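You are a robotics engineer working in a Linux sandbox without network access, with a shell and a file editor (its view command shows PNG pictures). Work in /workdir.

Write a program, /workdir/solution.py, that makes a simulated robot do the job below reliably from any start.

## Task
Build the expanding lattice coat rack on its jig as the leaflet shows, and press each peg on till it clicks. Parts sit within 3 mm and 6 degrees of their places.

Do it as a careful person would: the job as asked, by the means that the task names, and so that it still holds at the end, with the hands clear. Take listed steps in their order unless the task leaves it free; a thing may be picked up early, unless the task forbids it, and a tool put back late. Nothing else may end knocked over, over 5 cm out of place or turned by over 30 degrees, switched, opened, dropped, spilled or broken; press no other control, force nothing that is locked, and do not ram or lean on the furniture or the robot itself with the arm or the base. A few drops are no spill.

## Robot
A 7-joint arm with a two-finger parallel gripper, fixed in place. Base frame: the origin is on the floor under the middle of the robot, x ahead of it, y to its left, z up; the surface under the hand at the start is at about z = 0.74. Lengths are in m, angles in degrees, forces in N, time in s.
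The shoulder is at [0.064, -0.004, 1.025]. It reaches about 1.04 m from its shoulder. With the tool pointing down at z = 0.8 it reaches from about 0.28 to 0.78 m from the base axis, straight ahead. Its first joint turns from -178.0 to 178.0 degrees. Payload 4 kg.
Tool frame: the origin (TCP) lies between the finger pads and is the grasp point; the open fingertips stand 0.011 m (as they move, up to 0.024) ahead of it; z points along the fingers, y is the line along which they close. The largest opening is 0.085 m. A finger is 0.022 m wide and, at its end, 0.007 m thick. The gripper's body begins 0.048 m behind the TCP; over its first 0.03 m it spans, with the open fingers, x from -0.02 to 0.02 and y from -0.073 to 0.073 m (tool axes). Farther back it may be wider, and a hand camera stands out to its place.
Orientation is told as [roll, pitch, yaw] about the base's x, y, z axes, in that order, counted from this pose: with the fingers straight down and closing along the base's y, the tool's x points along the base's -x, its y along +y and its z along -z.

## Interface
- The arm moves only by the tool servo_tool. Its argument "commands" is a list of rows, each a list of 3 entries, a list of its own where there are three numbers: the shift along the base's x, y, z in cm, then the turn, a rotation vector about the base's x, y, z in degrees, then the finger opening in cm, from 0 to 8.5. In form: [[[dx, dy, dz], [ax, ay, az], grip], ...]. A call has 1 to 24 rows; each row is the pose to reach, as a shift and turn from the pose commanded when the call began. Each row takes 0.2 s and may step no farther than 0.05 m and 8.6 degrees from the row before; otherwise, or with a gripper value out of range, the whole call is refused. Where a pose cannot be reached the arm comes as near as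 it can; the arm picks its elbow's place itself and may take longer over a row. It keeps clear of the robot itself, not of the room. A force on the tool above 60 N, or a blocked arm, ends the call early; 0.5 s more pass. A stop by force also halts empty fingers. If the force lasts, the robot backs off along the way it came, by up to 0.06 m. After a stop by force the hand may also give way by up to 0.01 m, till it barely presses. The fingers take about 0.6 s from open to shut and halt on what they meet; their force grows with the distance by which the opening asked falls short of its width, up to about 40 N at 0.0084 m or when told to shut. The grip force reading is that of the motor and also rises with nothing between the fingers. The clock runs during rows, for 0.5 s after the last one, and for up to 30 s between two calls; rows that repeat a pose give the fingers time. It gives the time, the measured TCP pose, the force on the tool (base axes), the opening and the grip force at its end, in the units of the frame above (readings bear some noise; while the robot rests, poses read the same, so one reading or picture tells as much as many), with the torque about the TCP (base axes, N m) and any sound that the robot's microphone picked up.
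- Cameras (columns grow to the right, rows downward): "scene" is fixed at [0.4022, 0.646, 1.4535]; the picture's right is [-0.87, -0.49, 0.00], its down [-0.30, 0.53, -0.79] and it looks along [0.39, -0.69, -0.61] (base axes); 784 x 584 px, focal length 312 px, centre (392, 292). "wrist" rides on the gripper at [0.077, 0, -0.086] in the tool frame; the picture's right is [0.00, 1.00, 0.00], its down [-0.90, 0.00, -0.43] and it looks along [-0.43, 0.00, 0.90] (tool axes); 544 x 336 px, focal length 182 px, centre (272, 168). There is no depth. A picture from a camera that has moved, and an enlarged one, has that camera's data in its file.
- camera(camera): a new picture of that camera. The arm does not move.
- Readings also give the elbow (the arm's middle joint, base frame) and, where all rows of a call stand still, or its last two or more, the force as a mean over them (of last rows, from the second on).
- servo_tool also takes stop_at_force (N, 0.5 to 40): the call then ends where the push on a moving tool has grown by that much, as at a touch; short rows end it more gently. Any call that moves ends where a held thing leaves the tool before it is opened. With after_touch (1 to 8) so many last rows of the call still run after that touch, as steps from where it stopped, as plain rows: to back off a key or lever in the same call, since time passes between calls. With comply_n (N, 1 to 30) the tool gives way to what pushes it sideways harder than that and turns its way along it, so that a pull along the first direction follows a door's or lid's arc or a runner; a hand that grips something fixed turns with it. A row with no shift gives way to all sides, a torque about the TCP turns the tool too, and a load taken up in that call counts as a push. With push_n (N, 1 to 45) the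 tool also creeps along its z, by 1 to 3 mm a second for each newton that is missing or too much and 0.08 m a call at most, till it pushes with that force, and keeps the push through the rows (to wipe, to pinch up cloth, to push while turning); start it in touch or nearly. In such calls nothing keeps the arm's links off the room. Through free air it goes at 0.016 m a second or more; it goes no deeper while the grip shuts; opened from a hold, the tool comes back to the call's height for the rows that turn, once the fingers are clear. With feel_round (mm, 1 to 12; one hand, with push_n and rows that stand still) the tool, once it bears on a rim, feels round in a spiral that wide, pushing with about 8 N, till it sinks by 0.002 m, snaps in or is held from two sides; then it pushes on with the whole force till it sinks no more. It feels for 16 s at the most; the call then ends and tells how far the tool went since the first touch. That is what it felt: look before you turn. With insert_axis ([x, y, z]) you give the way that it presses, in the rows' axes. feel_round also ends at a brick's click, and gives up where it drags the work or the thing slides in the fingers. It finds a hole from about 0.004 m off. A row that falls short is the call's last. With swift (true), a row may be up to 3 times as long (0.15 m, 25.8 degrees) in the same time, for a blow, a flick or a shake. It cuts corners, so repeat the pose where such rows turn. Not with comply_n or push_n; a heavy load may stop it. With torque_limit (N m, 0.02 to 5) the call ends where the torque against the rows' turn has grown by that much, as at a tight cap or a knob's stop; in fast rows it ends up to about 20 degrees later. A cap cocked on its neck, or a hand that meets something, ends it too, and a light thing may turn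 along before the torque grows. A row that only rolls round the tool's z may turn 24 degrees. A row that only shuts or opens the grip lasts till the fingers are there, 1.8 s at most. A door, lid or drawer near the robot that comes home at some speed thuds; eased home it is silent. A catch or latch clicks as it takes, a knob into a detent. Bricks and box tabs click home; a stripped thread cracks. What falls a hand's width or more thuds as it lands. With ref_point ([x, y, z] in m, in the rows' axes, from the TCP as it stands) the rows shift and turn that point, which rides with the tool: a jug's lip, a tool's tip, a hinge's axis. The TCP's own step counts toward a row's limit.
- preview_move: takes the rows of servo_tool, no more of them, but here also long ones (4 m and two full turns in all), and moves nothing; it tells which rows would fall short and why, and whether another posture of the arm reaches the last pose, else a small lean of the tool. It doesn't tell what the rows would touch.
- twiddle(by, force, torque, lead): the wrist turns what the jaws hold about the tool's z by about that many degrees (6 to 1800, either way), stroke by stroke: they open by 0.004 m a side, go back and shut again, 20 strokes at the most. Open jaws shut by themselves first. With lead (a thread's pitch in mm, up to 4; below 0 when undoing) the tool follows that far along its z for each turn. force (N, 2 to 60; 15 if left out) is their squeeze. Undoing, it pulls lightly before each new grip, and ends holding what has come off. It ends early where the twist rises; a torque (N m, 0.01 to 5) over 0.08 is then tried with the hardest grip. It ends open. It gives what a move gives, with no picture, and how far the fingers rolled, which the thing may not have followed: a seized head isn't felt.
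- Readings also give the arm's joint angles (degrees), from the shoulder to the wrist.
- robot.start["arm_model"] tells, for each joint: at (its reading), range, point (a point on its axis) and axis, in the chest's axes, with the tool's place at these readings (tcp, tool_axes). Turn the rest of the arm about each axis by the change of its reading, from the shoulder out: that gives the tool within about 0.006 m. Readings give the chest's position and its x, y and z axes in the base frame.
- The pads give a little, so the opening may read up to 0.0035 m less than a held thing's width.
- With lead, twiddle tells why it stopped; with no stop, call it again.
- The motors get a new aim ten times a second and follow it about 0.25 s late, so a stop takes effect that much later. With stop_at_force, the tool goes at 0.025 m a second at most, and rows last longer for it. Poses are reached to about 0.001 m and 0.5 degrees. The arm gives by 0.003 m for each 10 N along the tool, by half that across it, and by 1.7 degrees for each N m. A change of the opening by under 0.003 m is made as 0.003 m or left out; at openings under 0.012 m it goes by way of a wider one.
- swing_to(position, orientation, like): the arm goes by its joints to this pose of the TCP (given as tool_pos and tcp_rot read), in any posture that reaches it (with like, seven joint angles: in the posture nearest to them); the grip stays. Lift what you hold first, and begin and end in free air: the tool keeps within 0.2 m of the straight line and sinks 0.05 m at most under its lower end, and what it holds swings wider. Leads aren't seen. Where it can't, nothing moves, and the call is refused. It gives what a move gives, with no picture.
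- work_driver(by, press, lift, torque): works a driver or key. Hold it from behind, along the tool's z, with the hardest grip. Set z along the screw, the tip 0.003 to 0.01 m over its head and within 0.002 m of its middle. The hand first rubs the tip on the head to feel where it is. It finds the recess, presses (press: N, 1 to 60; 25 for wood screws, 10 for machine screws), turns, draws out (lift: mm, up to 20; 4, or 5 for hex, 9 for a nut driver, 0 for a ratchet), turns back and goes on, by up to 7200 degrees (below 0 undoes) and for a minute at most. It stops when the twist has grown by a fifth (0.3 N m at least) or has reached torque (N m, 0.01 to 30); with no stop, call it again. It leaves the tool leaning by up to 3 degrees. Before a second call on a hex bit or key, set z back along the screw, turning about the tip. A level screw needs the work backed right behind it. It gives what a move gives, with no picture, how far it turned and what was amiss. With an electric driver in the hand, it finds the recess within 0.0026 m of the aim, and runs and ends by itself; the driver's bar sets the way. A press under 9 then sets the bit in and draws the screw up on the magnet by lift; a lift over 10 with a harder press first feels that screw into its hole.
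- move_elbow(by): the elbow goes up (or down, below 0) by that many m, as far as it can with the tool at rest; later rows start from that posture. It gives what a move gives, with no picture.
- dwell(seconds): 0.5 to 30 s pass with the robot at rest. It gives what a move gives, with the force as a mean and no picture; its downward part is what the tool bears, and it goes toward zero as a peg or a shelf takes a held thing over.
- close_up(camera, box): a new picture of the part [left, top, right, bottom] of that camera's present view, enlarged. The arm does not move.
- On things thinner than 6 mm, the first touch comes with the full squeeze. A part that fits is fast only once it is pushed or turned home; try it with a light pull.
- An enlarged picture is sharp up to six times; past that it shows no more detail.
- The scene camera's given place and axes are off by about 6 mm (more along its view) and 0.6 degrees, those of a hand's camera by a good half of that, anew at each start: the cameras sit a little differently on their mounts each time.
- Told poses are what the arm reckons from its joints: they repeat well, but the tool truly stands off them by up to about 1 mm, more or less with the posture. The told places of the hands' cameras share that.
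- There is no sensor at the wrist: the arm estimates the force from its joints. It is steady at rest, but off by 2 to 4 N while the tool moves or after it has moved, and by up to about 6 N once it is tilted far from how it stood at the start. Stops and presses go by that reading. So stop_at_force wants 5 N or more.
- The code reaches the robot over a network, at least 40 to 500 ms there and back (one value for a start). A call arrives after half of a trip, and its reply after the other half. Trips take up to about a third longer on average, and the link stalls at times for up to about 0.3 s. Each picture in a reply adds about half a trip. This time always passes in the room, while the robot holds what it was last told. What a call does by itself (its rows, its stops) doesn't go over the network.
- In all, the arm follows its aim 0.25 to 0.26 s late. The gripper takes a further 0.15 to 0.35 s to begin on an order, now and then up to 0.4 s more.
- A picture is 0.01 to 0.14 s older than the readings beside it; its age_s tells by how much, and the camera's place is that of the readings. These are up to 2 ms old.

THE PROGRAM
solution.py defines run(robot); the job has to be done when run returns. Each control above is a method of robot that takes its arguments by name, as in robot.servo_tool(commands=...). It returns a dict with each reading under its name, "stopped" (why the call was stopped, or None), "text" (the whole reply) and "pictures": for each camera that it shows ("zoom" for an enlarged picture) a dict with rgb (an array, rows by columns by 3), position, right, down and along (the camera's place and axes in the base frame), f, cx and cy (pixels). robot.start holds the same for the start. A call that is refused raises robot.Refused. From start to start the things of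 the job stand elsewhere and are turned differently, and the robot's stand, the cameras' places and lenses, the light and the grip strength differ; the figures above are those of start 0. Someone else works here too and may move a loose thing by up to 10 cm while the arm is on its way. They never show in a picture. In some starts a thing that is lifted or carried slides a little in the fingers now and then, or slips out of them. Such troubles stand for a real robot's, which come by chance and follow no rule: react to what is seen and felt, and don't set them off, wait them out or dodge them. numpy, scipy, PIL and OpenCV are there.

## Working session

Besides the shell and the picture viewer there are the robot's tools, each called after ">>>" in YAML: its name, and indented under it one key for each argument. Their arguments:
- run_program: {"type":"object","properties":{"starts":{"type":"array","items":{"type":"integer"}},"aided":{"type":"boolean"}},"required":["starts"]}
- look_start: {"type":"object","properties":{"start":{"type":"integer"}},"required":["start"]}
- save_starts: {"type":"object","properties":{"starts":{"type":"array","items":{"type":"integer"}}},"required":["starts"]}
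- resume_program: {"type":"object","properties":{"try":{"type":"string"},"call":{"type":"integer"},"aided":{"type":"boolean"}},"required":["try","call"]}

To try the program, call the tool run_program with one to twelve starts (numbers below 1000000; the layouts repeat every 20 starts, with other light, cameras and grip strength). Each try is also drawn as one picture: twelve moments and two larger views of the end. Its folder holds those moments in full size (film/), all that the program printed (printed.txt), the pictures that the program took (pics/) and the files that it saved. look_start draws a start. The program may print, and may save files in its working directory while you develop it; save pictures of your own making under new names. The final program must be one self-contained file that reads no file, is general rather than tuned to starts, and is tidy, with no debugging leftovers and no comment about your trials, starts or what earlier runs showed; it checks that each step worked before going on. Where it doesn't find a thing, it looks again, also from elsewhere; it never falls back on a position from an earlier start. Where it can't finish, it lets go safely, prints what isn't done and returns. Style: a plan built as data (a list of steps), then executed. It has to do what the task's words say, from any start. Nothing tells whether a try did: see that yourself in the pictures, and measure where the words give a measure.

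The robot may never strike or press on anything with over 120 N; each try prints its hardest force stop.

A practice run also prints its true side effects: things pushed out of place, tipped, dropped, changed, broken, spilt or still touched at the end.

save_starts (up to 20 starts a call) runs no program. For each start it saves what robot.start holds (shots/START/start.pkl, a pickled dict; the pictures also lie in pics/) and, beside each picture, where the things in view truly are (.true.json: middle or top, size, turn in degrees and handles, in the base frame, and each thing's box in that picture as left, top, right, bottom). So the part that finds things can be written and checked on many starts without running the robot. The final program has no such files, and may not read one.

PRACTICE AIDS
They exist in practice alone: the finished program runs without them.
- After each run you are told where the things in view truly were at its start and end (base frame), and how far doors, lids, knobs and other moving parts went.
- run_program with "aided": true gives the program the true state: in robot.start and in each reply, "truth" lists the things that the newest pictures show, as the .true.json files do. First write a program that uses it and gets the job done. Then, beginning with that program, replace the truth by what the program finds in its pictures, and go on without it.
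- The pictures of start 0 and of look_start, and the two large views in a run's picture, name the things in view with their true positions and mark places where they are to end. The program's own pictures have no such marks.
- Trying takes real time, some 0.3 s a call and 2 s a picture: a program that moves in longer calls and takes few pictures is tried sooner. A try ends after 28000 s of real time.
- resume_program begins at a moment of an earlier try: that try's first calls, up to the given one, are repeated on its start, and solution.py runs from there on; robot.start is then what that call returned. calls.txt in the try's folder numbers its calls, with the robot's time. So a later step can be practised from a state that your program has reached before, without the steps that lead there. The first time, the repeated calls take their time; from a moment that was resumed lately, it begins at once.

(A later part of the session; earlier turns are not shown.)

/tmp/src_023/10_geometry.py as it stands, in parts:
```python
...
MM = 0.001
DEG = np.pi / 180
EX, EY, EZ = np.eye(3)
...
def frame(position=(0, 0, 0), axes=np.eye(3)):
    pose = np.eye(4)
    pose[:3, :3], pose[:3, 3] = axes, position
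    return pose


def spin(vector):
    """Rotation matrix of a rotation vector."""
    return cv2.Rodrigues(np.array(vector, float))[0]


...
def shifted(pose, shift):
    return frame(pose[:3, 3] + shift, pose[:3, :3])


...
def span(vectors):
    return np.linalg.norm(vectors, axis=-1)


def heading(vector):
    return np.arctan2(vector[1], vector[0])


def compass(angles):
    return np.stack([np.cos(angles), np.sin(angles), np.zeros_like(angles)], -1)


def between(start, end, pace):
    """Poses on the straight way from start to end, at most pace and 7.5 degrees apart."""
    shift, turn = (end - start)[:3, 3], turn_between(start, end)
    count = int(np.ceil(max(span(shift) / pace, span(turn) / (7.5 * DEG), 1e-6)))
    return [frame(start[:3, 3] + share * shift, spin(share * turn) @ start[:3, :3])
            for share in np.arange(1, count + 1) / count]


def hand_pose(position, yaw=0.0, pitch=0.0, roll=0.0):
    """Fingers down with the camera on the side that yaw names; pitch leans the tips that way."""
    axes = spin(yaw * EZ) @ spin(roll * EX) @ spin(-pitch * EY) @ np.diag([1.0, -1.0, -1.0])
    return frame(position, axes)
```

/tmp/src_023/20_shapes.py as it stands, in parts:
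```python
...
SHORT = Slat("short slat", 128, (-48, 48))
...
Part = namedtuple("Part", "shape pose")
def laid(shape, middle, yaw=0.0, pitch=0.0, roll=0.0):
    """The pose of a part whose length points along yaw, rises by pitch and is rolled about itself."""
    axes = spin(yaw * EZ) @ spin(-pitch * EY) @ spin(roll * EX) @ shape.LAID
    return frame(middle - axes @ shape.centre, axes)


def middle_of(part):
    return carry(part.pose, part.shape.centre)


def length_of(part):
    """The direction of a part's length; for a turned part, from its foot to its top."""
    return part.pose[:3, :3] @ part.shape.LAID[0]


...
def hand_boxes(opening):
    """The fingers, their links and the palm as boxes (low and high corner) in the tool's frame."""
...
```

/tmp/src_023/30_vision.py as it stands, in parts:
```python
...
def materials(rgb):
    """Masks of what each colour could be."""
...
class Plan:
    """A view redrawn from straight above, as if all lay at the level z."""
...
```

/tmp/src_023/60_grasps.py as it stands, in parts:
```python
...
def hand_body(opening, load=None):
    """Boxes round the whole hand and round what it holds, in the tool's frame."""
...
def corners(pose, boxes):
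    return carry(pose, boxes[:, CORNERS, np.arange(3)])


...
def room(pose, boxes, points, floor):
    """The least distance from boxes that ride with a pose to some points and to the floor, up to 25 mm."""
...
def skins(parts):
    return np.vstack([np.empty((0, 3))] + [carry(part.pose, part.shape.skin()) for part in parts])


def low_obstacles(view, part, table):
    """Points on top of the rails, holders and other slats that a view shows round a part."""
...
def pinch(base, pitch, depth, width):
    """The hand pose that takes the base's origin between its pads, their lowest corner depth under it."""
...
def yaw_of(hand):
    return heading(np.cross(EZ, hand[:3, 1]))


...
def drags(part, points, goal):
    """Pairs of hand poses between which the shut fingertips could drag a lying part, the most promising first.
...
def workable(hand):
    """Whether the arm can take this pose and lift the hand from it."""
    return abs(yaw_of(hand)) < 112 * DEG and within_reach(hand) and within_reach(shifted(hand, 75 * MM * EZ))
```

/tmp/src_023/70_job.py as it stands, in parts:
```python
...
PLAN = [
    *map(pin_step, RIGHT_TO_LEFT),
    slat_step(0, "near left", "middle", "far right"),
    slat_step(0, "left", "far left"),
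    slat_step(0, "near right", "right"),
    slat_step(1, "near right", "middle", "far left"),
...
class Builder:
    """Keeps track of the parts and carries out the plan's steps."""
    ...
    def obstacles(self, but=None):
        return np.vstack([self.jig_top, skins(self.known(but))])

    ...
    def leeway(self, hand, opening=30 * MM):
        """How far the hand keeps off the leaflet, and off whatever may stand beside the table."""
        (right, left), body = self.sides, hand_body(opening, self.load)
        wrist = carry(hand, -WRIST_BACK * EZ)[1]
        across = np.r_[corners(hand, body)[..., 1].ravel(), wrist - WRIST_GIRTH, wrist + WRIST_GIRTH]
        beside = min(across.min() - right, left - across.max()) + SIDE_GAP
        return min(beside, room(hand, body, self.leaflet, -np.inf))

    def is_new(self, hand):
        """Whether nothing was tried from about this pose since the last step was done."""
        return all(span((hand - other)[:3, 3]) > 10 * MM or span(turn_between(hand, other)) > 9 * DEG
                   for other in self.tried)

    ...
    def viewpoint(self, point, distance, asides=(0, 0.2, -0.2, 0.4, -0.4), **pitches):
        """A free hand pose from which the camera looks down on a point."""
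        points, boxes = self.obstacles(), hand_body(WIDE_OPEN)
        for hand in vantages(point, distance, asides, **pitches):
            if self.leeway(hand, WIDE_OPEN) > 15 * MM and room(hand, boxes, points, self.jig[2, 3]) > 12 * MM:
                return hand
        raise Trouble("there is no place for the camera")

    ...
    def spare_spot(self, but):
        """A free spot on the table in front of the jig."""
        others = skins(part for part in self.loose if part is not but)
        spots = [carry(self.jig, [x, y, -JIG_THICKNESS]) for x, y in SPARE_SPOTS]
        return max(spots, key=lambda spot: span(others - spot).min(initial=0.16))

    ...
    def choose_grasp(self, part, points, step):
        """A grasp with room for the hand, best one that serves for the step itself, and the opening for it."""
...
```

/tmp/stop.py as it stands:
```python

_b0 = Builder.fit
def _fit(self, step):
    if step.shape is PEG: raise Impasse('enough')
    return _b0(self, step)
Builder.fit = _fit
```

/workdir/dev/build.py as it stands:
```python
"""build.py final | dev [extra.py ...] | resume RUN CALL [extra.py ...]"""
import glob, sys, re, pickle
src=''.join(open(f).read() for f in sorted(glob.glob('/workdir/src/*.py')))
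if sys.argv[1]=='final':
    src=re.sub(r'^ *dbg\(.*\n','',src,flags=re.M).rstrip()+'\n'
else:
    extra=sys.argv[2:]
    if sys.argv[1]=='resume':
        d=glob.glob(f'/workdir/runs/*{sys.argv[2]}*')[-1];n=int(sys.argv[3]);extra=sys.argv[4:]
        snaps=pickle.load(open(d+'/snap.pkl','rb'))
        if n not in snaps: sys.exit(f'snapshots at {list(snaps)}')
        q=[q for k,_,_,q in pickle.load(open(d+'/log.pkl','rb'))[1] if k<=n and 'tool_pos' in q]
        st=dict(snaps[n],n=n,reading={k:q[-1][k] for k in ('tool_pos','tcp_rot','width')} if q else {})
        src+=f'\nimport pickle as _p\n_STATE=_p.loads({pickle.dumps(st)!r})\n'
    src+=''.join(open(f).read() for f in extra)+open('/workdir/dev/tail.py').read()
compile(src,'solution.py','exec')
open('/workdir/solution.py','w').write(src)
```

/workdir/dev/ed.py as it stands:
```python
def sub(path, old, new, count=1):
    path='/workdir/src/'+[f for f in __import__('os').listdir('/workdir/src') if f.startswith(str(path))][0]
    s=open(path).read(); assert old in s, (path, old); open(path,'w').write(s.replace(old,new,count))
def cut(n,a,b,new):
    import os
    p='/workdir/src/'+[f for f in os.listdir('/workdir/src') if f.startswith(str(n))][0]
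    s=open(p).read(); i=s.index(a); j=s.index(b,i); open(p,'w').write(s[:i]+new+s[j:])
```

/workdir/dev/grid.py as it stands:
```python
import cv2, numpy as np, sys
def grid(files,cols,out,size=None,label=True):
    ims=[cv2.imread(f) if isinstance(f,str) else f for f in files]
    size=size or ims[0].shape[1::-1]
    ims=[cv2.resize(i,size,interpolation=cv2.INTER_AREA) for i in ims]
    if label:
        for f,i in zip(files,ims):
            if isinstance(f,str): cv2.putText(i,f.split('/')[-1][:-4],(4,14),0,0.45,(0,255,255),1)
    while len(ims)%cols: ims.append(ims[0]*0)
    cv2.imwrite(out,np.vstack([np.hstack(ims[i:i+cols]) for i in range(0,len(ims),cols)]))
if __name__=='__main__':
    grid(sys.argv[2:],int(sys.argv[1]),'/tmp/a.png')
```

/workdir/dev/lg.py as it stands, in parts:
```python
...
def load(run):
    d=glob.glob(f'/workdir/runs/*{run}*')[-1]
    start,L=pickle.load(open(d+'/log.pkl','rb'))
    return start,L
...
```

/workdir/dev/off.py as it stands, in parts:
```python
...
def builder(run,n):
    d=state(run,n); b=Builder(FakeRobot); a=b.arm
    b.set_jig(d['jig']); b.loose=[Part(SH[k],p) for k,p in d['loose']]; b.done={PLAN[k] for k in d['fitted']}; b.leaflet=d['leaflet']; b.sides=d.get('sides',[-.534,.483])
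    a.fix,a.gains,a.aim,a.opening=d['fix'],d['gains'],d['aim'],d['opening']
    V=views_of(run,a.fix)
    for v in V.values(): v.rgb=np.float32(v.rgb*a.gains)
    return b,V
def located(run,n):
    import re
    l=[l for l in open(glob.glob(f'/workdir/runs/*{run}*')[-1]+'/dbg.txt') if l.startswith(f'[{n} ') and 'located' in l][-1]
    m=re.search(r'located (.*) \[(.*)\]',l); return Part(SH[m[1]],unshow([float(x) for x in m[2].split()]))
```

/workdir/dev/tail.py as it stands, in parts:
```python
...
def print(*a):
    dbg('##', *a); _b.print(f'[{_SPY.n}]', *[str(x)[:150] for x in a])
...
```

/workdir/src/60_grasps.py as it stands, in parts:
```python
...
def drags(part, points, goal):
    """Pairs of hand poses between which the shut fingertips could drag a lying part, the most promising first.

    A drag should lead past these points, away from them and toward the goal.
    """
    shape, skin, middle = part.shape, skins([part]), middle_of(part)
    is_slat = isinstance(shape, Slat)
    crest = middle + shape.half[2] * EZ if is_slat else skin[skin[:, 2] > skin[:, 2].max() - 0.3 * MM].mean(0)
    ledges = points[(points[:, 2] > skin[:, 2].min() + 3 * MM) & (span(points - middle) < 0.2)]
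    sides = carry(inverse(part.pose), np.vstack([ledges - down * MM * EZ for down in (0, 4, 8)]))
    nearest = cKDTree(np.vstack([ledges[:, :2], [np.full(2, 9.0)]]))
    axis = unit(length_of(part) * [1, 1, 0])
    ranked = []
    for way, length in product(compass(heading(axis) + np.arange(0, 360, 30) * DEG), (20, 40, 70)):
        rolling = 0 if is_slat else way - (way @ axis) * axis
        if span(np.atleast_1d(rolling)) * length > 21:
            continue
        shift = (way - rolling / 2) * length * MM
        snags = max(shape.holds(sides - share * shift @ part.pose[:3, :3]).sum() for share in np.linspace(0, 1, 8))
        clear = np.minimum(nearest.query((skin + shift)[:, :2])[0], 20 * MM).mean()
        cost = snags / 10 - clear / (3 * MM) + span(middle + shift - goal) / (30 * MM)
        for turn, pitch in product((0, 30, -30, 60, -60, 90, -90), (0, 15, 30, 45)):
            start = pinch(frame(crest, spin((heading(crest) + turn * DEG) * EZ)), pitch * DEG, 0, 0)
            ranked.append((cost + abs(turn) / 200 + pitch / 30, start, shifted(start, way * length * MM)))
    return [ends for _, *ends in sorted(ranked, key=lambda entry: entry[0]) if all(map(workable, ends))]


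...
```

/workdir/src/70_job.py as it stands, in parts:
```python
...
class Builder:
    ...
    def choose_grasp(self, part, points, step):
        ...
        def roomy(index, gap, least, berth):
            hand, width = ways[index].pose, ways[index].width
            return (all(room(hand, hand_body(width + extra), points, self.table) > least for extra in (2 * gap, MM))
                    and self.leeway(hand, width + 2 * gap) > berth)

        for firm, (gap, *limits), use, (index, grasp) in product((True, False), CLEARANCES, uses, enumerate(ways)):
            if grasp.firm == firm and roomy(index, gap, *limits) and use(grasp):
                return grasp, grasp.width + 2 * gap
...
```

```bash
cd /workdir && f(){ echo "== $1"; awk -F'[][ ]' -v a=$2 -v b=$3 '$2>=a && $2<=b' runs/023_start$1/dbg.txt | cut -c1-170; }; f 118 200 320; python dev/margins.py 023
```

```text
== 118
[202 367s]   in place fit the short slat at left - far left [ 0.2 -0.2 -0.   0.3  0.  -0.1] 0.99 0.42 0.99
[202 367s] fit the short slat at near right - right 
[208 376s]   located short slat [ 896.  -295.   746.1   -0.     0.2    7.9] 0 1.0 0.97
[208 376s]   grasp [ 889.  -296.   767.4  180.   -39.8    7.9] held [ -8.3   0.   20.9 180.  -40.    0. ] 32.0
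[211 380s]   still [-1.4  0.6  0.   0.   0.  -0. ] 0.03
[211 380s] ## Trying to fit the short slat at near right - right: the short slat has moved.
[211 380s] fit the short slat at near right - right upset
[213 384s]   in place fit the short slat at near right - right [-0.5  0.3  0.2 -1.   0.8  0.2] 0.16 1.39 0.0
[214 384s]   in place fit the short slat at left - far left [-0.2 -0.2 -0.5  0.9  0.2 -0. ] 0.98 0.95 1.0
[215 384s]   in place fit the long slat at near left - middle - far right [-0.   0.5  0.2  2.1 -0.1  0.2] 0.93 1.3 1.0
[216 384s]   in place fit the pin at near right [-0.5 -0.4 -0.5 -0.1  0.3 -0. ] 0.82 0.86 1.0
[217 384s]   in place fit the pin at right [ 0.7  0.4  1.9 -0.5 -0.   0. ] 0.89 2.18 1.0
[217 384s] fit the short slat at near right - right 
[221 393s]   located short slat [ 781.5 -366.4  755.6   -0.     0.1   12.7] 0 0.99 0.99
[221 393s]   grasp [ 772.9 -368.3  777.7  180.   -24.9   12.7] held [ -1.4   0.   23.8 180.  -25.    0. ] 32.0
[223 397s]   still [ 0.1 -0.2 -0.   0.  -0.   0. ] 1.0
[226 402s]   gripped 22.0 [ 0.  -0.2  0.4 -0.1 -0.   0.1]
[231 411s]   as held [ 0.6 -0.2 -0.4 -0.  -0.5  0. ] 1.0
[231 411s]   in hand [ 0.6 -0.2 -0.4 -0.  -0.5  0. ] 1.0 22.0
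[233 416s]   down [ 0.1 -0.2 -0.1 -0.  -0.3 -0.2] [-1.   0.4 -0.3]
[236 419s]   in place fit the short slat at near right - right [ 0.4 -0.2 -0.1  0.1 -0.5 -0.3] 0.98 0.89 0.99
[236 419s] fit the long slat at near right - middle - far left 
[240 425s]   located long slat [ 685.5 -306.1  756.3   -0.     0.     3.1] 0 0.99 0.98
[240 425s]   grasp [ 685.5 -306.1  775.9  180.     0.     3.1] held [  0.    0.   19.7 180.    0.    0. ] 32.0
[242 430s]   still [ 0.4  0.1 -0.  -0.  -0.  -0. ] 0.93
[245 435s]   gripped 22.0 [ 0.2  0.4 -0.3  0.1 -0.3  0.3]
[249 442s]   as held [-0.1 -0.8 -1.2 -0.   0.  -0.2] 0.93
[249 442s]   in hand [-0.1 -0.8 -1.2 -0.   0.  -0.2] 0.93 22.0
[251 446s]   down [-0.1 -0.7 -0.5  0.1 -0.1 -0.3] [ 1.5 -0.6  1.7]
[254 450s]   in place fit the long slat at near right - middle - far left [-0.1 -0.6 -0.2  0.1  0.2 -0.3] 0.99 1.35 0.99
[254 450s] fit the short slat at near left - left 
[259 457s]   located short slat [ 545.6 -379.5  753.6   -0.3   -7.    -1.7] 0 1.0 0.97
[259 457s]   grasp [ 543.2 -379.4  773.1  180.    -7.    -1.7] held [  0.    0.   19.7 180.    0.    0. ] 32.0
[261 460s]   still [ 0. -0. -0. -0. -0.  0.] 0.99
[264 466s]   gripped 22.0 [-0.4 -0.1 -0.5 -0.1 -0.1  0.1]
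[268 474s]   as held [-1.  -0.5 -0.8  0.   0.2  0. ] 0.92
[268 474s]   in hand [-1.  -0.5 -0.8  0.   0.2  0. ] 0.92 22.0
[270 478s]   down [-0.6  0.4 -0.2  0.   0.1 -0.2] [0.9 0.8 1.4]
[273 481s]   in place fit the short slat at near left - left [ 0.   0.3 -0.4 -0.1  0.4 -0.3] 0.94 0.86 0.99
[273 481s] fit the short slat at right - far right 
[280 492s]   located short slat [ 894.9 -301.1  773.2    0.     1.3    8.1] 0 0.09 0.0
[280 492s] ## Trying to fit the short slat at right - far right: the short slat isn't where it was.
[280 492s] fit the short slat at right - far right upset
[282 504s]   in place fit the short slat at right - far right [ 0.8  0.3 -0.2  0.1 -0.8 -0.1] 0.19 1.44 0.17
[283 504s]   in place fit the short slat at near left - left [ 0.1  0.6 -0.7  0.2  0.  -0.3] 0.98 1.17 0.98
[284 504s]   in place fit the long slat at near right - middle - far left [-0.1 -0.6  0.  -2.   0.2 -0.3] 0.88 1.56 1.0
[286 509s]   spotted short slat False [ 944.5 -342.9  750.6   -0.     2.     8.3] 0 0.98 1.0 False
[286 509s] fit the short slat at right - far right 
[290 518s]   located short slat [ 946.8 -342.9  745.8   -0.     0.1    9.1] 0 1.0 0.97
[290 518s]   grasp [ 905.9 -349.5  764.7  180.   -54.9    9.1] held [  8.3   0.   44.7 180.  -55.    0. ] 32.0
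[292 522s]   still [ 0.2 -0.  -0.  -0.   0.   0. ] 0.99
[295 527s]   gripped 22.0 [-0.3 -0.3 -0.5 -0.2  0.1 -0.1]
[300 539s]   as held [-0.2  0.4 -1.4 -0.1 -1.   0.3] 0.97
[300 539s]   in hand [-0.2  0.4 -1.4 -0.1 -1.   0.3] 0.97 22.0
[300 539s]   put down [450.1 -67.1 766.9 180.  -54.1  90. ] [449.8 -25.6 746.    0.1   0.   90.4]
[304 546s] fit the short slat at right - far right 
[308 553s]   located short slat [449.  -26.2 744.7   0.    0.4  90.6] 0 1.0 0.98
[308 553s]   grasp [449.  -26.1 765.6 180.   -0.4 -89.4] held [  0.    0.   19.7 180.    0.    0. ] 32.0
[310 558s]   still [ 0.3 -0.4 -0.   0.  -0.  -0.1] 0.99
[313 564s]   gripped 22.0 [ 0.3  0.1  0.5  0.1 -0.1 -0.2]
[317 572s]   as held [-1.6 -0.6 -1.4 -0.   0.8  0.1] 0.95
[317 572s]   in hand [-1.6 -0.6 -1.4 -0.   0.8  0.1] 0.95 22.0
[319 577s]   down [ 0.1 -0.  -0.6  0.2  0.1  0.2] [ 1.3 -1.3  1.7]
down -proud long slat            n= 20 med= 0.20  -0.1@start105:175 -0.1@start109:176 -0.1@start109:235
down -proud peg                  n= 70 med=-2.60  -3.6@start104:309 -3.4@start102:335 -3.4@start102:548
down -proud pin                  n= 70 med=-0.40  -3.7@start118:122 -1.2@start102:47 -1@start102:137
down -proud short slat           n= 40 med= 0.20  -0.4@start102:317 -0.2@start109:309 -0.2@start113:301
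in hand long slat                n= 20 med= 0.97  0.92@start113:196 0.92@start118:177 0.93@start118:249
in hand peg                      n= 72 med= 0.95  0.86@start119:383 0.88@start104:470 0.88@start113:374
in hand pin                      n= 74 med= 0.96  0.69@start110:102 0.92@start105:155 0.93@start105:100
in hand short slat               n= 50 med= 0.97  0.82@start110:406 0.86@start119:253 0.92@start104:251
in place -off long slat          n= 27 med=-0.82  -3.29@start113:177 -1.67@start113:180 -1.49@start113:174
in place -off peg                n= 71 med=-1.05  -2.52@start113:383 -1.99@start116:442 -1.97@start119:363
in place -off pin                n= 76 med=-2.44  -5.75@start110:156 -3.06@start113:69 -2.93@start118:71
in place -off press peg          n= 70 med=-1.37  -4.28@start119:506 -3.92@start105:491 -3.54@start110:599
in place -off short slat         n= 52 med=-1.11  -2.18@start118:217 -2.03@start105:250 -1.68@start116:208
in place support long slat       n= 27 med= 0.99  0.84@start113:175 0.84@start113:177 0.87@start113:178
in place support peg             n= 71 med= 0.92  0.86@start113:465 0.86@start116:442 0.86@start118:482
in place support pin             n= 76 med= 0.89  0.55@start110:156 0.61@start105:160 0.63@start119:143
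in place support press peg       n= 70 med= 0.92  0.8@start110:599 0.8@start113:508 0.81@start105:491
in place support short slat      n= 52 med= 0.98  0.82@start118:216 0.84@start116:206 0.85@start102:242
in place tint long slat          n= 27 med= 1.00  0.96@start113:176 0.99@start102:234 0.99@start105:236
in place tint peg                n= 71 med= 0.92  0.61@start109:472 0.64@start109:332 0.66@start109:414
in place tint pin                n= 76 med= 1.00  0@start110:156 1@start102:104 1@start102:122
in place tint press peg          n= 70 med= 0.92  0.61@start110:600 0.62@start110:603 0.64@start110:604
in place tint short slat         n= 52 med= 0.99  0.96@start113:223 0.98@start109:198 0.98@start117:198
leaflet                          n= 10 med= 0.81  0.76@start117:23 0.77@start105:23 0.77@start119:23
located long slat                n= 21 med= 0.99  0.98@start118:168 0.99@start102:220 0.99@start104:164
located peg                      n= 73 med= 0.92  0.37@start105:293 0.4@start118:326 0.49@start105:462
located pin                      n= 76 med= 0.97  0.58@start116:145 0.6@start102:144 0.69@start116:72
located short slat               n= 52 med= 1.00  0.96@start109:280 0.97@start110:357 0.98@start105:241
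mate -off peg                    n= 70 med=-0.30  -1.3@start110:582 -1@start119:383 -0.9@start116:489
mate -off pin                    n= 70 med=-0.30  -0.8@start116:45 -0.7@start102:153 -0.7@start116:155
mate peg                         n= 70 med= 0.92  0.64@start110:582 0.69@start102:546 0.69@start116:489
mate pin                         n= 70 med= 1.00  1@start102:117 1@start102:135 1@start102:153
press -force                     n=293 med=-7.70  -20.9@start102:561 -20.6@start118:433 -19.4@start104:322
snap -depth                      n= 70 med=-16.00  -24@start109:451 -20@start102:347 -20@start102:506
still long slat                  n= 21 med= 0.99  0.93@start118:242 0.94@start113:249 0.95@start119:168
still peg                        n= 73 med= 0.83  0.73@start113:310 0.73@start118:411 0.74@start105:437
still pin                        n= 76 med= 0.87  0.68@start116:74 0.71@start102:92 0.77@start102:38
still short slat                 n= 52 med= 0.99  0.03@start118:211 0.95@start102:250 0.96@start119:245
twisted11.0 -proud peg           n=  1 med= 1.40  1.4@start119:359
twisted4.5 -proud peg            n= 64 med=-0.00  -3@start104:310 -2.7@start104:340 -2.4@start105:474
twisted4.5 -proud pin            n=  1 med= 0.90  0.9@start118:123
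twisted8.0 -proud peg            n= 15 med= 0.50  -0@start104:312 0.2@start104:342 0.2@start119:357
```

```bash
cd /workdir && python dev/lg.py calls 023_start105 242 248 2>&1 | cut -c1-260; awk -F'[][ ]' '$2>=276 && $2<=292' runs/023_start105/dbg.txt | cut -c1-170;  grep -n "spotted short\|located short" runs/023_start102/dbg.txt | cut -c1-140; python dev/lg.py pics 023_start105 239 241 244; cat /tmp/t5.py; cat dev/off.py
```

```text
242 servo_tool 3 {} [ 69.9   1.4 -70.3] [0.5869, -0.4579, 0.7913] [0.1, 0.1, 179.6] [0.4, 0.6, -0.2] 0.0303 0.0  
243 servo_tool 3 {} [ 0.  0. -5.] [0.5867, -0.4566, 0.7854] [0.1, 0.1, 179.6] [-0.4, 0.2, 0.8] 0.0303 0.0  
244 close_up
245 servo_tool 2 {} [ -0.6  -0.7 -12.3] [0.5859, -0.4578, 0.7733] [-0.1, -0.3, 179.6] [0.4, 0.5, 1.2] 0.0303 0.1  
246 servo_tool 2 {'stop_at_force': 12} [ 0.  0. -8.] [0.586, -0.4582, 0.7728] [-0.2, -0.3, 179.6] [-2.9, 3.0, 9.6] 0.0307 2.2  
247 servo_tool 3 {} [ 0.   0.  20.1] [0.5859, -0.4582, 0.7857] [-0.1, -0.2, 179.6] [0.2, 1.0, -1.4] 0.0303 0.1  
248 servo_tool 13 {} [ 52.6 431.9 196.7] [0.6384, -0.0249, 0.9823] [0.2, 4.9, -179.9] [-0.6, -0.8, -0.2] 0.0851 0.0  
[277 382s]   still [ 0.2 -0.2 -0.  -0.  -0.  -0. ] 0.98
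[280 386s]   gripped 21.8 [ 0.1 -0.2  0.5 -0.  -0.1 -0.3]
[284 392s]   as held [-0.3  0.4 -0.9  0.1  0.2  0.4] 0.98
[284 392s]   in hand [-0.3  0.4 -0.9  0.1  0.2  0.4] 0.98 21.8
[286 396s]   down [-0.3 -0.4 -0.7  0.1  0.3  0.4] [-0.5  0.7  0.8]
[289 398s]   in place fit the short slat at right - far right [ 0.1 -0.2  0.1 -0.6  0.3  0.5] 0.97 1.02 0.99
[289 398s] fit the peg at right 
20:[32 72s]   spotted short slat False [ 611.  -457.6  748.2   33.9    0.     3.5] 0 0.97 0.98 False
21:[32 72s]   spotted short slat False [ 593.8 -381.8  752.7   -0.     1.2    9.5] 0 1.0 1.0 False
22:[32 72s]   spotted short slat False [ 768.4 -388.4  745.5  -11.5   -5.2    6.3] 0 0.99 1.0 False
23:[32 72s]   spotted short slat False [ 788.3 -385.9  747.1   -7.6  -27.5    8.5] 0 1.0 1.0 False
108:[182 267s]   located short slat [ 594.6 -381.8  755.4   -0.    -0.1    9.7] 0 1.0 0.98
117:[201 294s]   located short slat [ 766.  -385.6  755.3   -0.    -0.1    5.5] 0 1.0 0.99
135:[239 347s]   located short slat [ 788.8 -387.5  770.4    6.1   27.6    9.5] 0 0.12 0.0
136:[239 347s]   located short slat [ 801.3 -392.   743.7  101.1    0.7  -90.1] 0 0.68 0.0
141:[244 369s]   spotted short slat False [ 833.6 -446.   745.3  -16.2   -6.3   11.7] 0 1.0 1.0 False
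143:[248 376s]   located short slat [ 826.9 -443.6  753.4    1.9    6.9    7.9] 0 1.0 0.97
151:[268 406s]   located short slat [450.8 -24.3 745.    0.    0.2  90.2] 0 1.0 0.97
160:[288 438s]   located short slat [ 611.8 -457.   750.6   33.2   -0.1    3.4] 0 0.99 1.0
168:[306 464s]   located short slat [448.9 -24.6 744.7   0.    0.2  90.4] 0 1.0 0.97
exec(open('/workdir/dev/off.py').read())
import time,pickle,re
def dbg(*a,**k): pass
for d in sorted(glob.glob('/workdir/runs/019*')+glob.glob('/workdir/runs/020*')):
    run=d.split('/')[-1]; cases=[]
    for l in open(d+'/dbg.txt'):
        m=re.match(r'\[(\d+) .*  (grasp|drag) \[([^\]]*)\]',l)
        if m:
            v=[float(x) for x in m[3].split()]
            if v[1]<-400 and (abs(abs(v[3])-180)>3 or m[2]=='drag' or v[1]<-445): cases.append((int(m[1]),v))
    if not cases: continue
    b,V=builder(run,cases[0][0])
    for c,v in cases:
        st=state(run,c); b.loose=[Part(SH[k],p) for k,p in st['loose']]; b.done={PLAN[k] for k in st['fitted']}
        step=next(s for s in PLAN if s not in b.done); a=max(n for n in V if n<c)
        part=b.spare(step.shape); b.forget(part); mid=middle_of(part)
        s=recognise([V[a],V[c]],part,b.level_at(mid),b.near(mid)); s=Part(s.shape,shifted(s.pose,max(0,b.table-skins([s])[:,2].min())*EZ)); b.loose.append(s)
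        t=time.time()
        points=np.vstack([low_obstacles(V[c],s,b.table),b.obstacles(but=s)]); points=points[span(points-middle_of(s))<.25]
        g=b.choose_grasp(s,points,step)
        np.set_printoptions(precision=0)
        print(run,c,show(s.pose),'was',np.array(v),'now',g and (show(g[0].pose),g[0].firm,round(g[1]*1000-g[0].width*1000)),round(time.time()-t,1),flush=True)
import sys, glob; sys.path.insert(0,'/workdir/dev')
import lg
from grid import grid
import numpy as np
np.set_printoptions(precision=2,suppress=True,linewidth=200)
exec(''.join(open(f).read() for f in sorted(glob.glob('/workdir/src/*.py'))))
def dbg(*a,when=True): when and print(*[round(float(x),2) if isinstance(x,(float,np.floating)) else x for x in a])
def show(pose): return np.r_[pose[:3, 3] * 1000, Rotation.from_matrix(pose[:3, :3]).as_euler('xyz', degrees=True)]
def unshow(v): return frame(np.array(v[:3])*MM, Rotation.from_euler('xyz',v[3:],degrees=True).as_matrix())
def views_of(run,fix):
    start,L=lg.load(run);w=.085;out={};hand=np.eye(4)
    for n,name,kw,q in L:
        w=q.get('width',w)
        if 'tool_pos' in q: hand=frame(q['tool_pos'],Rotation.from_euler('xyz',q['tcp_rot'],degrees=True).as_matrix()@np.diag([-1.,1,-1]))
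        if q['pictures']: out[n]=View(lg.pic(q),fix,np.ones(3),hand,w)
    return out
def draw(view,parts,gamma=.8,**kw):
    im=(255*(np.clip(view.rgb[:,:,::-1],0,255)/255.)**gamma).astype('u1').copy()
    for sh,pose in parts:
        P,t=visible_outline(view,sh,pose,**kw)
        for q in view.project(P): cv2.circle(im,tuple(((q-.5)*16).astype(int)),12,(0,255,0),-1,cv2.LINE_AA,4)
    return im

def state(run,n=None):
    import pickle
    S=pickle.load(open(glob.glob(f'/workdir/runs/*{run}*')[-1]+'/snap.pkl','rb'));k=max([k for k in S if n is None or k<=n] or [min(S)]);return S[k]

class FakeRobot:
    Refused=RuntimeError
    start=dict(pictures={'wrist':{}},tool_pos=[.5,0,1],tcp_rot=[0,0,180],width=.085,force=[0,0,0],**{'joint angles':[0]*7})
SH={s.name:s for s in (PIN,PEG,LONG,SHORT)}
def builder(run,n):
    d=state(run,n); b=Builder(FakeRobot); a=b.arm
    b.set_jig(d['jig']); b.loose=[Part(SH[k],p) for k,p in d['loose']]; b.done={PLAN[k] for k in d['fitted']}; b.leaflet=d['leaflet']; b.sides=d.get('sides',[-.534,.483])
    a.fix,a.gains,a.aim,a.opening=d['fix'],d['gains'],d['aim'],d['opening']
    V=views_of(run,a.fix)
    for v in V.values(): v.rgb=np.float32(v.rgb*a.gains)
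    return b,V
def located(run,n):
    import re
    l=[l for l in open(glob.glob(f'/workdir/runs/*{run}*')[-1]+'/dbg.txt') if l.startswith(f'[{n} ') and 'located' in l][-1]
    m=re.search(r'located (.*) \[(.*)\]',l); return Part(SH[m[1]],unshow([float(x) for x in m[2].split()]))
```

View /tmp/a.png

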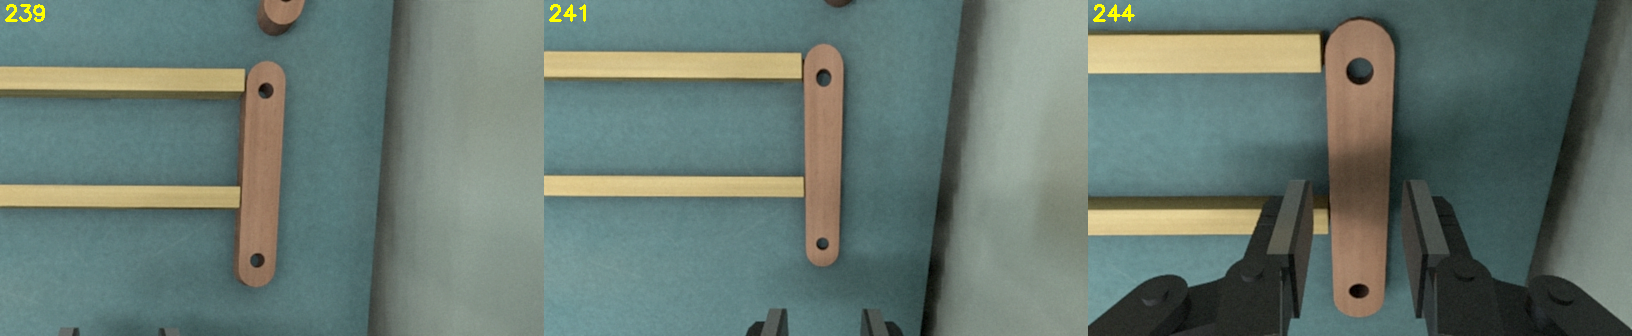

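```bash
cd /workdir && cat > /tmp/t6.py <<'E'
exec(open('/workdir/dev/off.py').read())
b,V=builder('023_start105',241)
s=located('023_start105',241)
ims=[]
for n in (241,244):
    p=Plan(V[n],b.table+10*MM,cell=.25*MM)
    lo=((np.array([.5,-.49])-p.low)/p.cell).astype(int); hi=((np.array([.66,-.39])-p.low)/p.cell).astype(int); lo=np.maximum(lo,0)
    im=np.clip(p.rgb,0,255).astype('u1')[:,:,::-1].copy()
    def px(q): c=(np.array(q[:2])-p.low)/p.cell; return int(c[1]),int(c[0])
    hand=hand_pose((.586,-.4582,.7728),-.4*DEG)
    for k in (0,4):
        c=corners(hand,hand_boxes(.0303))[k]; cv2.rectangle(im,px(c.min(0)),px(c.max(0)),(0,0,255),1)
    for q in low_obstacles(V[241],s,b.table): cv2.circle(im,px(q),1,(255,0,0),-1)
    ims.append(cv2.resize(im[lo[0]:hi[0],lo[1]:hi[1]][::-1,::-1],(400,640)))
cv2.imwrite('/tmp/a.png',np.hstack(ims)); print(b.table)
E
python /tmp/t6.py; awk -F'[][ ]' '$2>=270 && $2<=277' runs/023_start105/dbg.txt | cut -c1-170
```

```text
0.7403064124174786
[274 378s]   located short slat [ 580.  -457.2  745.3   -0.     0.1   -0.2] 0 0.98 0.98
[274 378s]   grasp [ 592.  -457.3  765.1  180.     0.1   -0.2] held [-12.    0.   19.7 180.    0.    0. ] 32.0
[277 382s]   still [ 0.2 -0.2 -0.  -0.  -0.  -0. ] 0.98
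```

View /tmp/a.png

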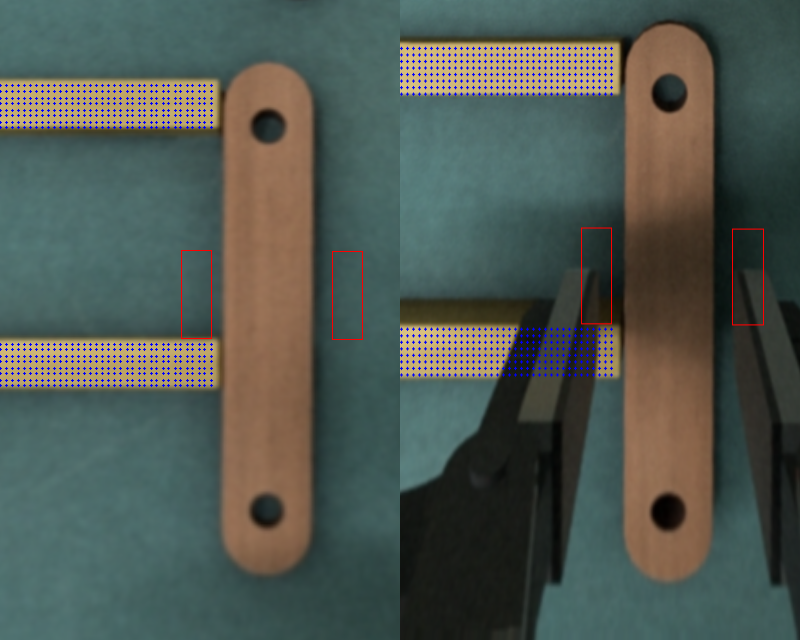

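```bash
cd /workdir && cat > /tmp/e1.py <<'E'
exec(open('/workdir/dev/ed.py').read())
sub(70,'''            hand, width = ways[index].pose, ways[index].width
            return (all(room(hand, hand_body(width + extra), points, self.table) > least for extra in (2 * gap, MM))
                    and self.leeway(hand, width + 2 * gap) > berth)
''','''            hand, width = ways[index].pose, ways[index].width
            astray = 2 * least * compass(yaw_of(hand))
            return (all(room(shifted(hand, way * astray), hand_body(width + extra), points, self.table) > least
                        for extra, way in product((2 * gap, MM), (1, -1)))
                    and self.leeway(hand, width + 2 * gap) > berth)
''')
E
python /tmp/e1.py; cat > /tmp/t7.py <<'E'
exec(open('/workdir/dev/off.py').read())
import multiprocessing as mp
def dbg(*a,**k): pass
b,V=builder('023_start118',290)
step=next(s for s in PLAN if s not in b.done); b.loose=[]
def one(a):
    x,y,yaw=a
    s=Part(SHORT,laid(SHORT,np.array([x,y,b.table+.005]),yaw*DEG)); b.loose=[s]
    try:
        m=middle_of(s); over=b.viewpoint(m,.21); b.viewpoint(m,.21,np.copysign(0.4,-m[1])*np.array([1,-1]))
    except Trouble: return 'V'
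    pts=b.obstacles(but=s); pts=pts[span(pts-m)<.25]
    if b.choose_grasp(s,pts,step): return 'g'
    body=hand_body(0)
    for st,en in drags(s,pts,b.spare_spot(s)):
        if all(b.leeway(h,0)>9*MM and room(h,body,pts,b.table)>MM for h in [st,*between(st,en,10*MM)]): return 'd'
    return '-'
xs=np.arange(.88,1.03,.02); ys=(-.18,-.26,-.34,-.42,-.48); yaws=(-20,8,30)
with mp.Pool(8) as P: R=P.map(one,[(x,y,w) for y in ys for x in xs for w in yaws])
R=np.array(R).reshape(len(ys),len(xs),-1)
print('      ',*[f'{x:.2f}' for x in xs])
for y,r in zip(ys,R): print(f'{y:6.2f}',*[''.join(c)+' ' for c in r])
E
nproc; time python /tmp/t7.py; python dev/lg.py pics 023_start118 286 288 290
```

```text
2
       0.88 0.90 0.92 0.94 0.96 0.98 1.00 1.02
 -0.18 ggg  -gg  -gg  --g  --g  ---  ---  --- 
 -0.26 ggg  ggg  ggg  ggd  ggd  gg-  gg-  g-- 
 -0.34 ggd  ggd  ggd  ggd  gg-  gg-  g--  g-- 
 -0.42 ggd  ggd  gg-  g--  g--  g--  ---  --- 
 -0.48 g--  g--  g--  g--  g--  ---  ---  --- 
real	0m25.586s
user	0m48.820s
sys	0m0.402s
```

View /tmp/a.png

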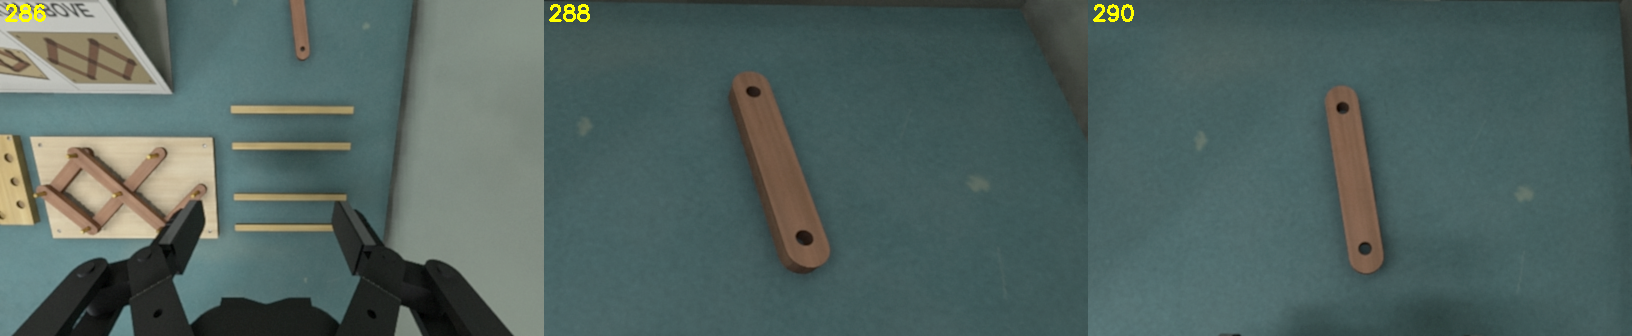

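```bash
cd /workdir && grep -l "has moved\|isn't where" runs/0{15,16,17,18,19,20,23}*/printed.txt | while read f; do echo "$f: $(grep "has moved\|isn't where" $f | cut -c1-100 | head -3 | tr '\n' '|')"; done; ls shots | head -30 | tr '\n' ' '; python - <<'E'
import json,glob
for k in range(20):
    fs=glob.glob(f'/workdir/shots/{k}/pics/*scene.true.json') or glob.glob(f'/workdir/shots/{k}/**/*scene*.true.json',recursive=True)
    if not fs: print(k,'none'); continue
    t=json.load(open(fs[0]))
    t=t if isinstance(t,list) else t.get('things',t)
    s=[x for x in t if 'slat' in str(x.get('name',x.get('kind','')))]
    print(k,[( [round(v*1000) for v in x['middle']], x.get('turn',x.get('turned'))) for x in s][:1], list(s[0].keys()) if k==0 else '')
E
```

```text
runs/015_start7/printed.txt: [108] Trying to fit the pin at middle: the pin isn't where it was.|
runs/016_start9/printed.txt: [128] Trying to fit the pin at far left: the pin isn't where it was.|[140] Trying to fit the pin at far left: the pin isn't where it was.|[154] Trying to fit the pin at far left: the pin isn't where it was.|
runs/017_start19/printed.txt: [48] Trying to fit the pin at right: the pin isn't where it was.|[119] Trying to fit the pin at far right: the pin isn't where it was.|[185] Trying to fit the pin at near right: the pin isn't where it was.|
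runs/018_start13/printed.txt: [285] Trying to fit the peg at right: the peg isn't where it was.|[453] Trying to fit the peg at near left: the peg isn't where it was.|[491] Trying to fit the peg at left: the peg has moved.|
runs/018_start4/printed.txt: [391] Trying to fit the short slat at right - far right: the short slat isn't where it was.|[459] Trying to fit the short slat at right - far right: the short slat isn't where it was.|[670] Trying to fit the pin at far left: the pin isn't where it was.|
runs/023_start102/printed.txt: [239] Trying to fit the short slat at near left - left: the short slat isn't where it was.|
runs/023_start116/printed.txt: [202] Trying to fit the short slat at near right - right: the short slat isn't where it was.|
runs/023_start118/printed.txt: [211] Trying to fit the short slat at near right - right: the short slat has moved.|[280] Trying to fit the short slat at right - far right: the short slat isn't where it was.|
0 1 10 11 12 13 14 15 16 17 18 19 2 3 4 5 6 7 8 9 Traceback (most recent call last):
  File "<stdin>", line 8, in <module>
KeyError: 'middle'
```

```bash
cd /workdir && ls shots/0 shots/0/pics; python - <<'E'
import json,glob
f=glob.glob('/workdir/shots/0/pics/*scene*.true.json')[0]
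print(open(f).read()[:200]); t=json.load(open(f)); t=t if isinstance(t,list) else t.get('things',t)
print([x for x in t if 'slat' in str(x)][:2])
E
```

```text
shots/0:
pics
start.pkl

shots/0/pics:
000_scene.json
000_scene.png
000_scene.true.json
000_wrist.json
000_wrist.png
000_wrist.true.json
{"time_s": 0.0, "things": [{"name": "pivot pin", "centre": [0.596, 0.237, 0.766], "size": [0.016, 0.016, 0.039], "yaw": -90.0, "tilt": 0, "foot_top_z": [0.747, 0.786], "box": [398, 392, 405, 404]}, {"
[{'name': 'short slat', 'centre': [0.774, -0.416, 0.755], 'size': [0.128, 0.022, 0.01], 'yaw': 12.0, 'tilt': 0, 'foot_top_z': [0.75, 0.76], 'box': [421, 257, 451, 266]}, {'name': 'long slat', 'centre': [0.686, -0.316, 0.755], 'size': [0.224, 0.022, 0.01], 'yaw': 3.0, 'tilt': 0, 'foot_top_z': [0.75, 0.76], 'box': [420, 270, 476, 289]}]
```

```bash
cd /workdir && cat > /tmp/t8.py <<'E'
exec(open('/workdir/dev/off.py').read())
import multiprocessing as mp, json, time
def dbg(*a,**k): pass
b,V=builder('023_start118',290)
step=next(s for s in PLAN if s not in b.done); b.loose=[]
p=Plan(V[286],b.table+.01,cell=1.5*MM); m=materials(p.rgb)['wood']&p.valid
rails=p.points[cv2.morphologyEx(m.astype('u1'),cv2.MORPH_OPEN,np.ones((3,3)))>0]; rails=rails[(rails[:,1]<-.21)&(rails[:,0]>.5)]
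rng=np.random.default_rng(1); cases=[]; total=0
for k in range(20):
    t=[x for x in json.load(open(f'/workdir/shots/{k}/pics/000_scene.true.json'))['things'] if x['name']=='short slat'][0]
    for _ in range(16):
        d=rng.uniform(.03,.1)*compass(rng.uniform(0,6.283)); c=np.array(t['centre'])+d; c[2]=b.table+.005
        s=Part(SHORT,laid(SHORT,c,t['yaw']*DEG)); sk=skins([s])
        if sk[:,1].min()<-.53: continue
        total+=1
        if cKDTree(rails[:,:2]).query(sk[:,:2])[0].min()<1.5*MM or cKDTree(b.leaflet).query(sk)[0].min()<8*MM: continue
        cases.append((k,c,t['yaw']))
def one(a):
    k,c,yaw=a; s=Part(SHORT,laid(SHORT,c,yaw*DEG)); out=''; b.tried=[]; t0=time.time()
    for _ in range(7):
        b.loose=[s]; m=middle_of(s)
        pts=np.vstack([rails,b.obstacles(but=s)]); pts=pts[span(pts-m)<.25]
        if b.choose_grasp(s,pts,step): return out+'g',time.time()-t0
        body=hand_body(0)
        for st,en in drags(s,pts,b.spare_spot(s)):
            if b.is_new(en) and all(b.leeway(h,0)>9*MM and room(h,body,pts,b.table)>MM for h in [st,*between(st,en,10*MM)]): break
        else: return out+'-',time.time()-t0
        b.tried.append(en); out+='d'; s=Part(SHORT,shifted(s.pose,.5*(en-st)[:3,3]))
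    return out+'-',time.time()-t0
with mp.Pool(2) as P: R=P.map(one,cases)
print(total,len(cases),Counter(r[0] for r in R),max(r[1] for r in R))
for c,r in zip(cases,R):
    if r[0][-1]=='-' or len(r[0])>4: print(c[0],np.round(c[1][:2]*1000),c[2],r[0])
E
time timeout 570 python /tmp/t8.py
```

```text
287 114 Counter({'g': 75, 'dg': 15, '-': 6, 'ddg': 6, 'dddddg': 5, 'ddddg': 3, 'ddddddd-': 3, 'dddg': 1}) 9.766931772232056
2 [ 910. -463.] 8.0 -
2 [ 893. -481.] 8.0 -
2 [ 892. -501.] 8.0 -
4 [ 847. -487.] 16.0 ddddg
7 [ 863. -506.] -2.0 -
10 [ 808. -477.] 24.0 ddddddd-
10 [ 794. -477.] 24.0 ddddg
10 [ 828. -459.] 24.0 dddddg
11 [ 802. -469.] 22.0 dddddg
11 [ 816. -480.] 22.0 dddddg
11 [ 850. -472.] 22.0 ddddddd-
16 [ 832. -500.] 4.0 -
16 [ 866. -510.] 4.0 -
19 [ 832. -467.] 28.0 dddddg
19 [ 854. -471.] 28.0 ddddddd-
19 [ 812. -490.] 28.0 dddddg
19 [ 802. -493.] 28.0 ddddg
real	2m4.582s
user	3m59.021s
sys	0m0.332s
```

```bash
cd /workdir && cat > /tmp/e2.py <<'E'
exec(open('/workdir/dev/ed.py').read())
sub(60,'''        for turn, pitch in product((0, 30, -30, 60, -60, 90, -90), (0, 15, 30, 45)):
            start = pinch(frame(crest, spin((heading(crest) + turn * DEG) * EZ)), pitch * DEG, 0, 0)
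            ranked.append((cost + abs(turn) / 200 + pitch / 30, start, shifted(start, way * length * MM)))
    return [ends for _, *ends in sorted(ranked, key=lambda entry: entry[0]) if all(map(workable, ends))]
''','''        ranked += [(cost + strain, start, shifted(start, way * length * MM)) for strain, start in touches]
    return [ends for _, *ends in sorted(ranked, key=lambda entry: entry[0]) if all(map(workable, ends))]
''')
sub(60,'''    ranked = []
    for way, length in product(compass''','''    touches, ranked = [], []
    for offset, turn, pitch in product((0, 20, -20, 35, -35) if is_slat else (0,), range(-90, 91, 30), range(0, 61, 15)):
        spot = crest + offset * MM * length_of(part)
        start = pinch(frame(spot, spin((heading(crest) + turn * DEG) * EZ)), pitch * DEG, 0, 0)
        if workable(start):
            touches.append((abs(offset) / 15 + abs(turn) / 200 + pitch / 30, start))
    for way, length in product(compass''')
E
python /tmp/e2.py; awk 'length>120' src/*.py | grep -v dbg; time timeout 570 python /tmp/t8.py
```

```text
    for offset, turn, pitch in product((0, 20, -20, 35, -35) if is_slat else (0,), range(-90, 91, 30), range(0, 61, 15)):
287 114 Counter({'g': 75, 'dg': 19, 'ddg': 8, 'dddddg': 5, 'ddddg': 3, 'ddddddd-': 3, 'dddg': 1}) 10.933183908462524
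4 [ 847. -487.] 16.0 ddddg
10 [ 808. -477.] 24.0 ddddddd-
10 [ 794. -477.] 24.0 ddddg
10 [ 828. -459.] 24.0 dddddg
11 [ 802. -469.] 22.0 dddddg
11 [ 816. -480.] 22.0 dddddg
11 [ 850. -472.] 22.0 ddddddd-
19 [ 832. -467.] 28.0 dddddg
19 [ 854. -471.] 28.0 ddddddd-
19 [ 812. -490.] 28.0 dddddg
19 [ 802. -493.] 28.0 ddddg
real	2m24.647s
user	4m36.775s
sys	0m0.439s
```

```bash
cd /workdir && cat > /tmp/e3.py <<'E'
exec(open('/workdir/dev/ed.py').read())
sub(60,'''    touches, ranked = [], []
    for offset, turn, pitch in product((0, 20, -20, 35, -35) if is_slat else (0,), range(-90, 91, 30), range(0, 61, 15)):
''','''    touches, ranked = [], []
    offsets = (0, 20, -20, 35, -35) if is_slat else (0,)
    for offset, turn, pitch in product(offsets, range(-90, 91, 30), range(0, 61, 15)):
''')
E
python /tmp/e3.py; cat > /tmp/exp_drag.py <<'E'

_c0, _left = Builder.choose_grasp, [2]
def _choose(self, *a):
    if _left[0]:
        _left[0] -= 1
        return None
    return _c0(self, *a)
Builder.choose_grasp = _choose
E
python dev/build.py resume 023_start118 286 /tmp/exp_drag.py /tmp/stop.py
```

```text
(no output)
```

>>> resume_program:
  try: "023_start118"
  call: 286

```text
start 118: the program ran to its end; ended at 584 s after 41 calls; force stops 0; side effects: none; picture: runs/024_start118/film.png
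truly, at the start (base frame, m): pivot pin middle [0.596, 0.237, 0.766], turned -90.0 degrees; pivot pin middle [0.642, 0.237, 0.766], turned -90.0 degrees; pivot pin middle [0.688, 0.237, 0.766], turned -90.0 degrees; pivot pin middle [0.734, 0.237, 0.766], turned -90.0 degrees; pivot pin middle [0.619, 0.193, 0.766], turned -90.0 degrees; pivot pin middle [0.665, 0.193, 0.766], turned -90.0 degrees; pivot pin middle [0.711, 0.193, 0.766], turned -90.0 degrees; short slat middle [0.896, -0.295, 0.745], turned 8.0 degrees; long slat middle [0.686, -0.305, 0.755], turned 3.0 degrees; short slat middle [0.473, -0.295, 0.745], turned 22.0 degrees; short slat middle [0.782, -0.366, 0.755], turned 13.0 degrees; long slat middle [0.68, -0.244, 0.755], turned 1.0 degrees; short slat middle [0.546, -0.379, 0.753], turned -2.0 degrees; coat peg middle [0.596, 0.347, 0.775], turned 0.0 degrees; coat peg middle [0.642, 0.347, 0.775], turned 0.0 degrees; coat peg middle [0.688, 0.347, 0.775], turned 0.0 degrees
truly, at the end (base frame, m): pivot pin middle [0.65, -0.025, 0.769], turned -90.0 degrees; pivot pin middle [0.65, 0.111, 0.769], turned -90.0 degrees; pivot pin middle [0.718, -0.093, 0.769], turned -90.0 degrees; pivot pin middle [0.65, -0.161, 0.769], turned -90.0 degrees; short slat middle [0.684, -0.127, 0.77], turned 45.0 degrees; long slat middle [0.65, -0.026, 0.77], turned 45.0 degrees; short slat middle [0.684, 0.077, 0.76], turned -45.0 degrees; short slat middle [0.616, -0.127, 0.76], turned -45.0 degrees; long slat middle [0.65, -0.025, 0.76], turned -45.0 degrees; short slat middle [0.616, 0.077, 0.77], turned 45.0 degrees; coat peg middle [0.596, 0.347, 0.775], turned 0.0 degrees; coat peg middle [0.642, 0.347, 0.775], turned 0.0 degrees; coat peg middle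 [0.688, 0.347, 0.775], turned 0.0 degrees; coat peg middle [0.734, 0.347, 0.775], turned 0.0 degrees; coat peg middle [0.619, 0.303, 0.775], turned 0.0 degrees; coat peg middle [0.665, 0.303, 0.775], turned 0.0 degrees
[326] Giving up: enough.
[327] Not done: fit the peg at right; press the peg at right; fit the peg at far right; press the peg at far right; fit the peg at near right; press the peg
```

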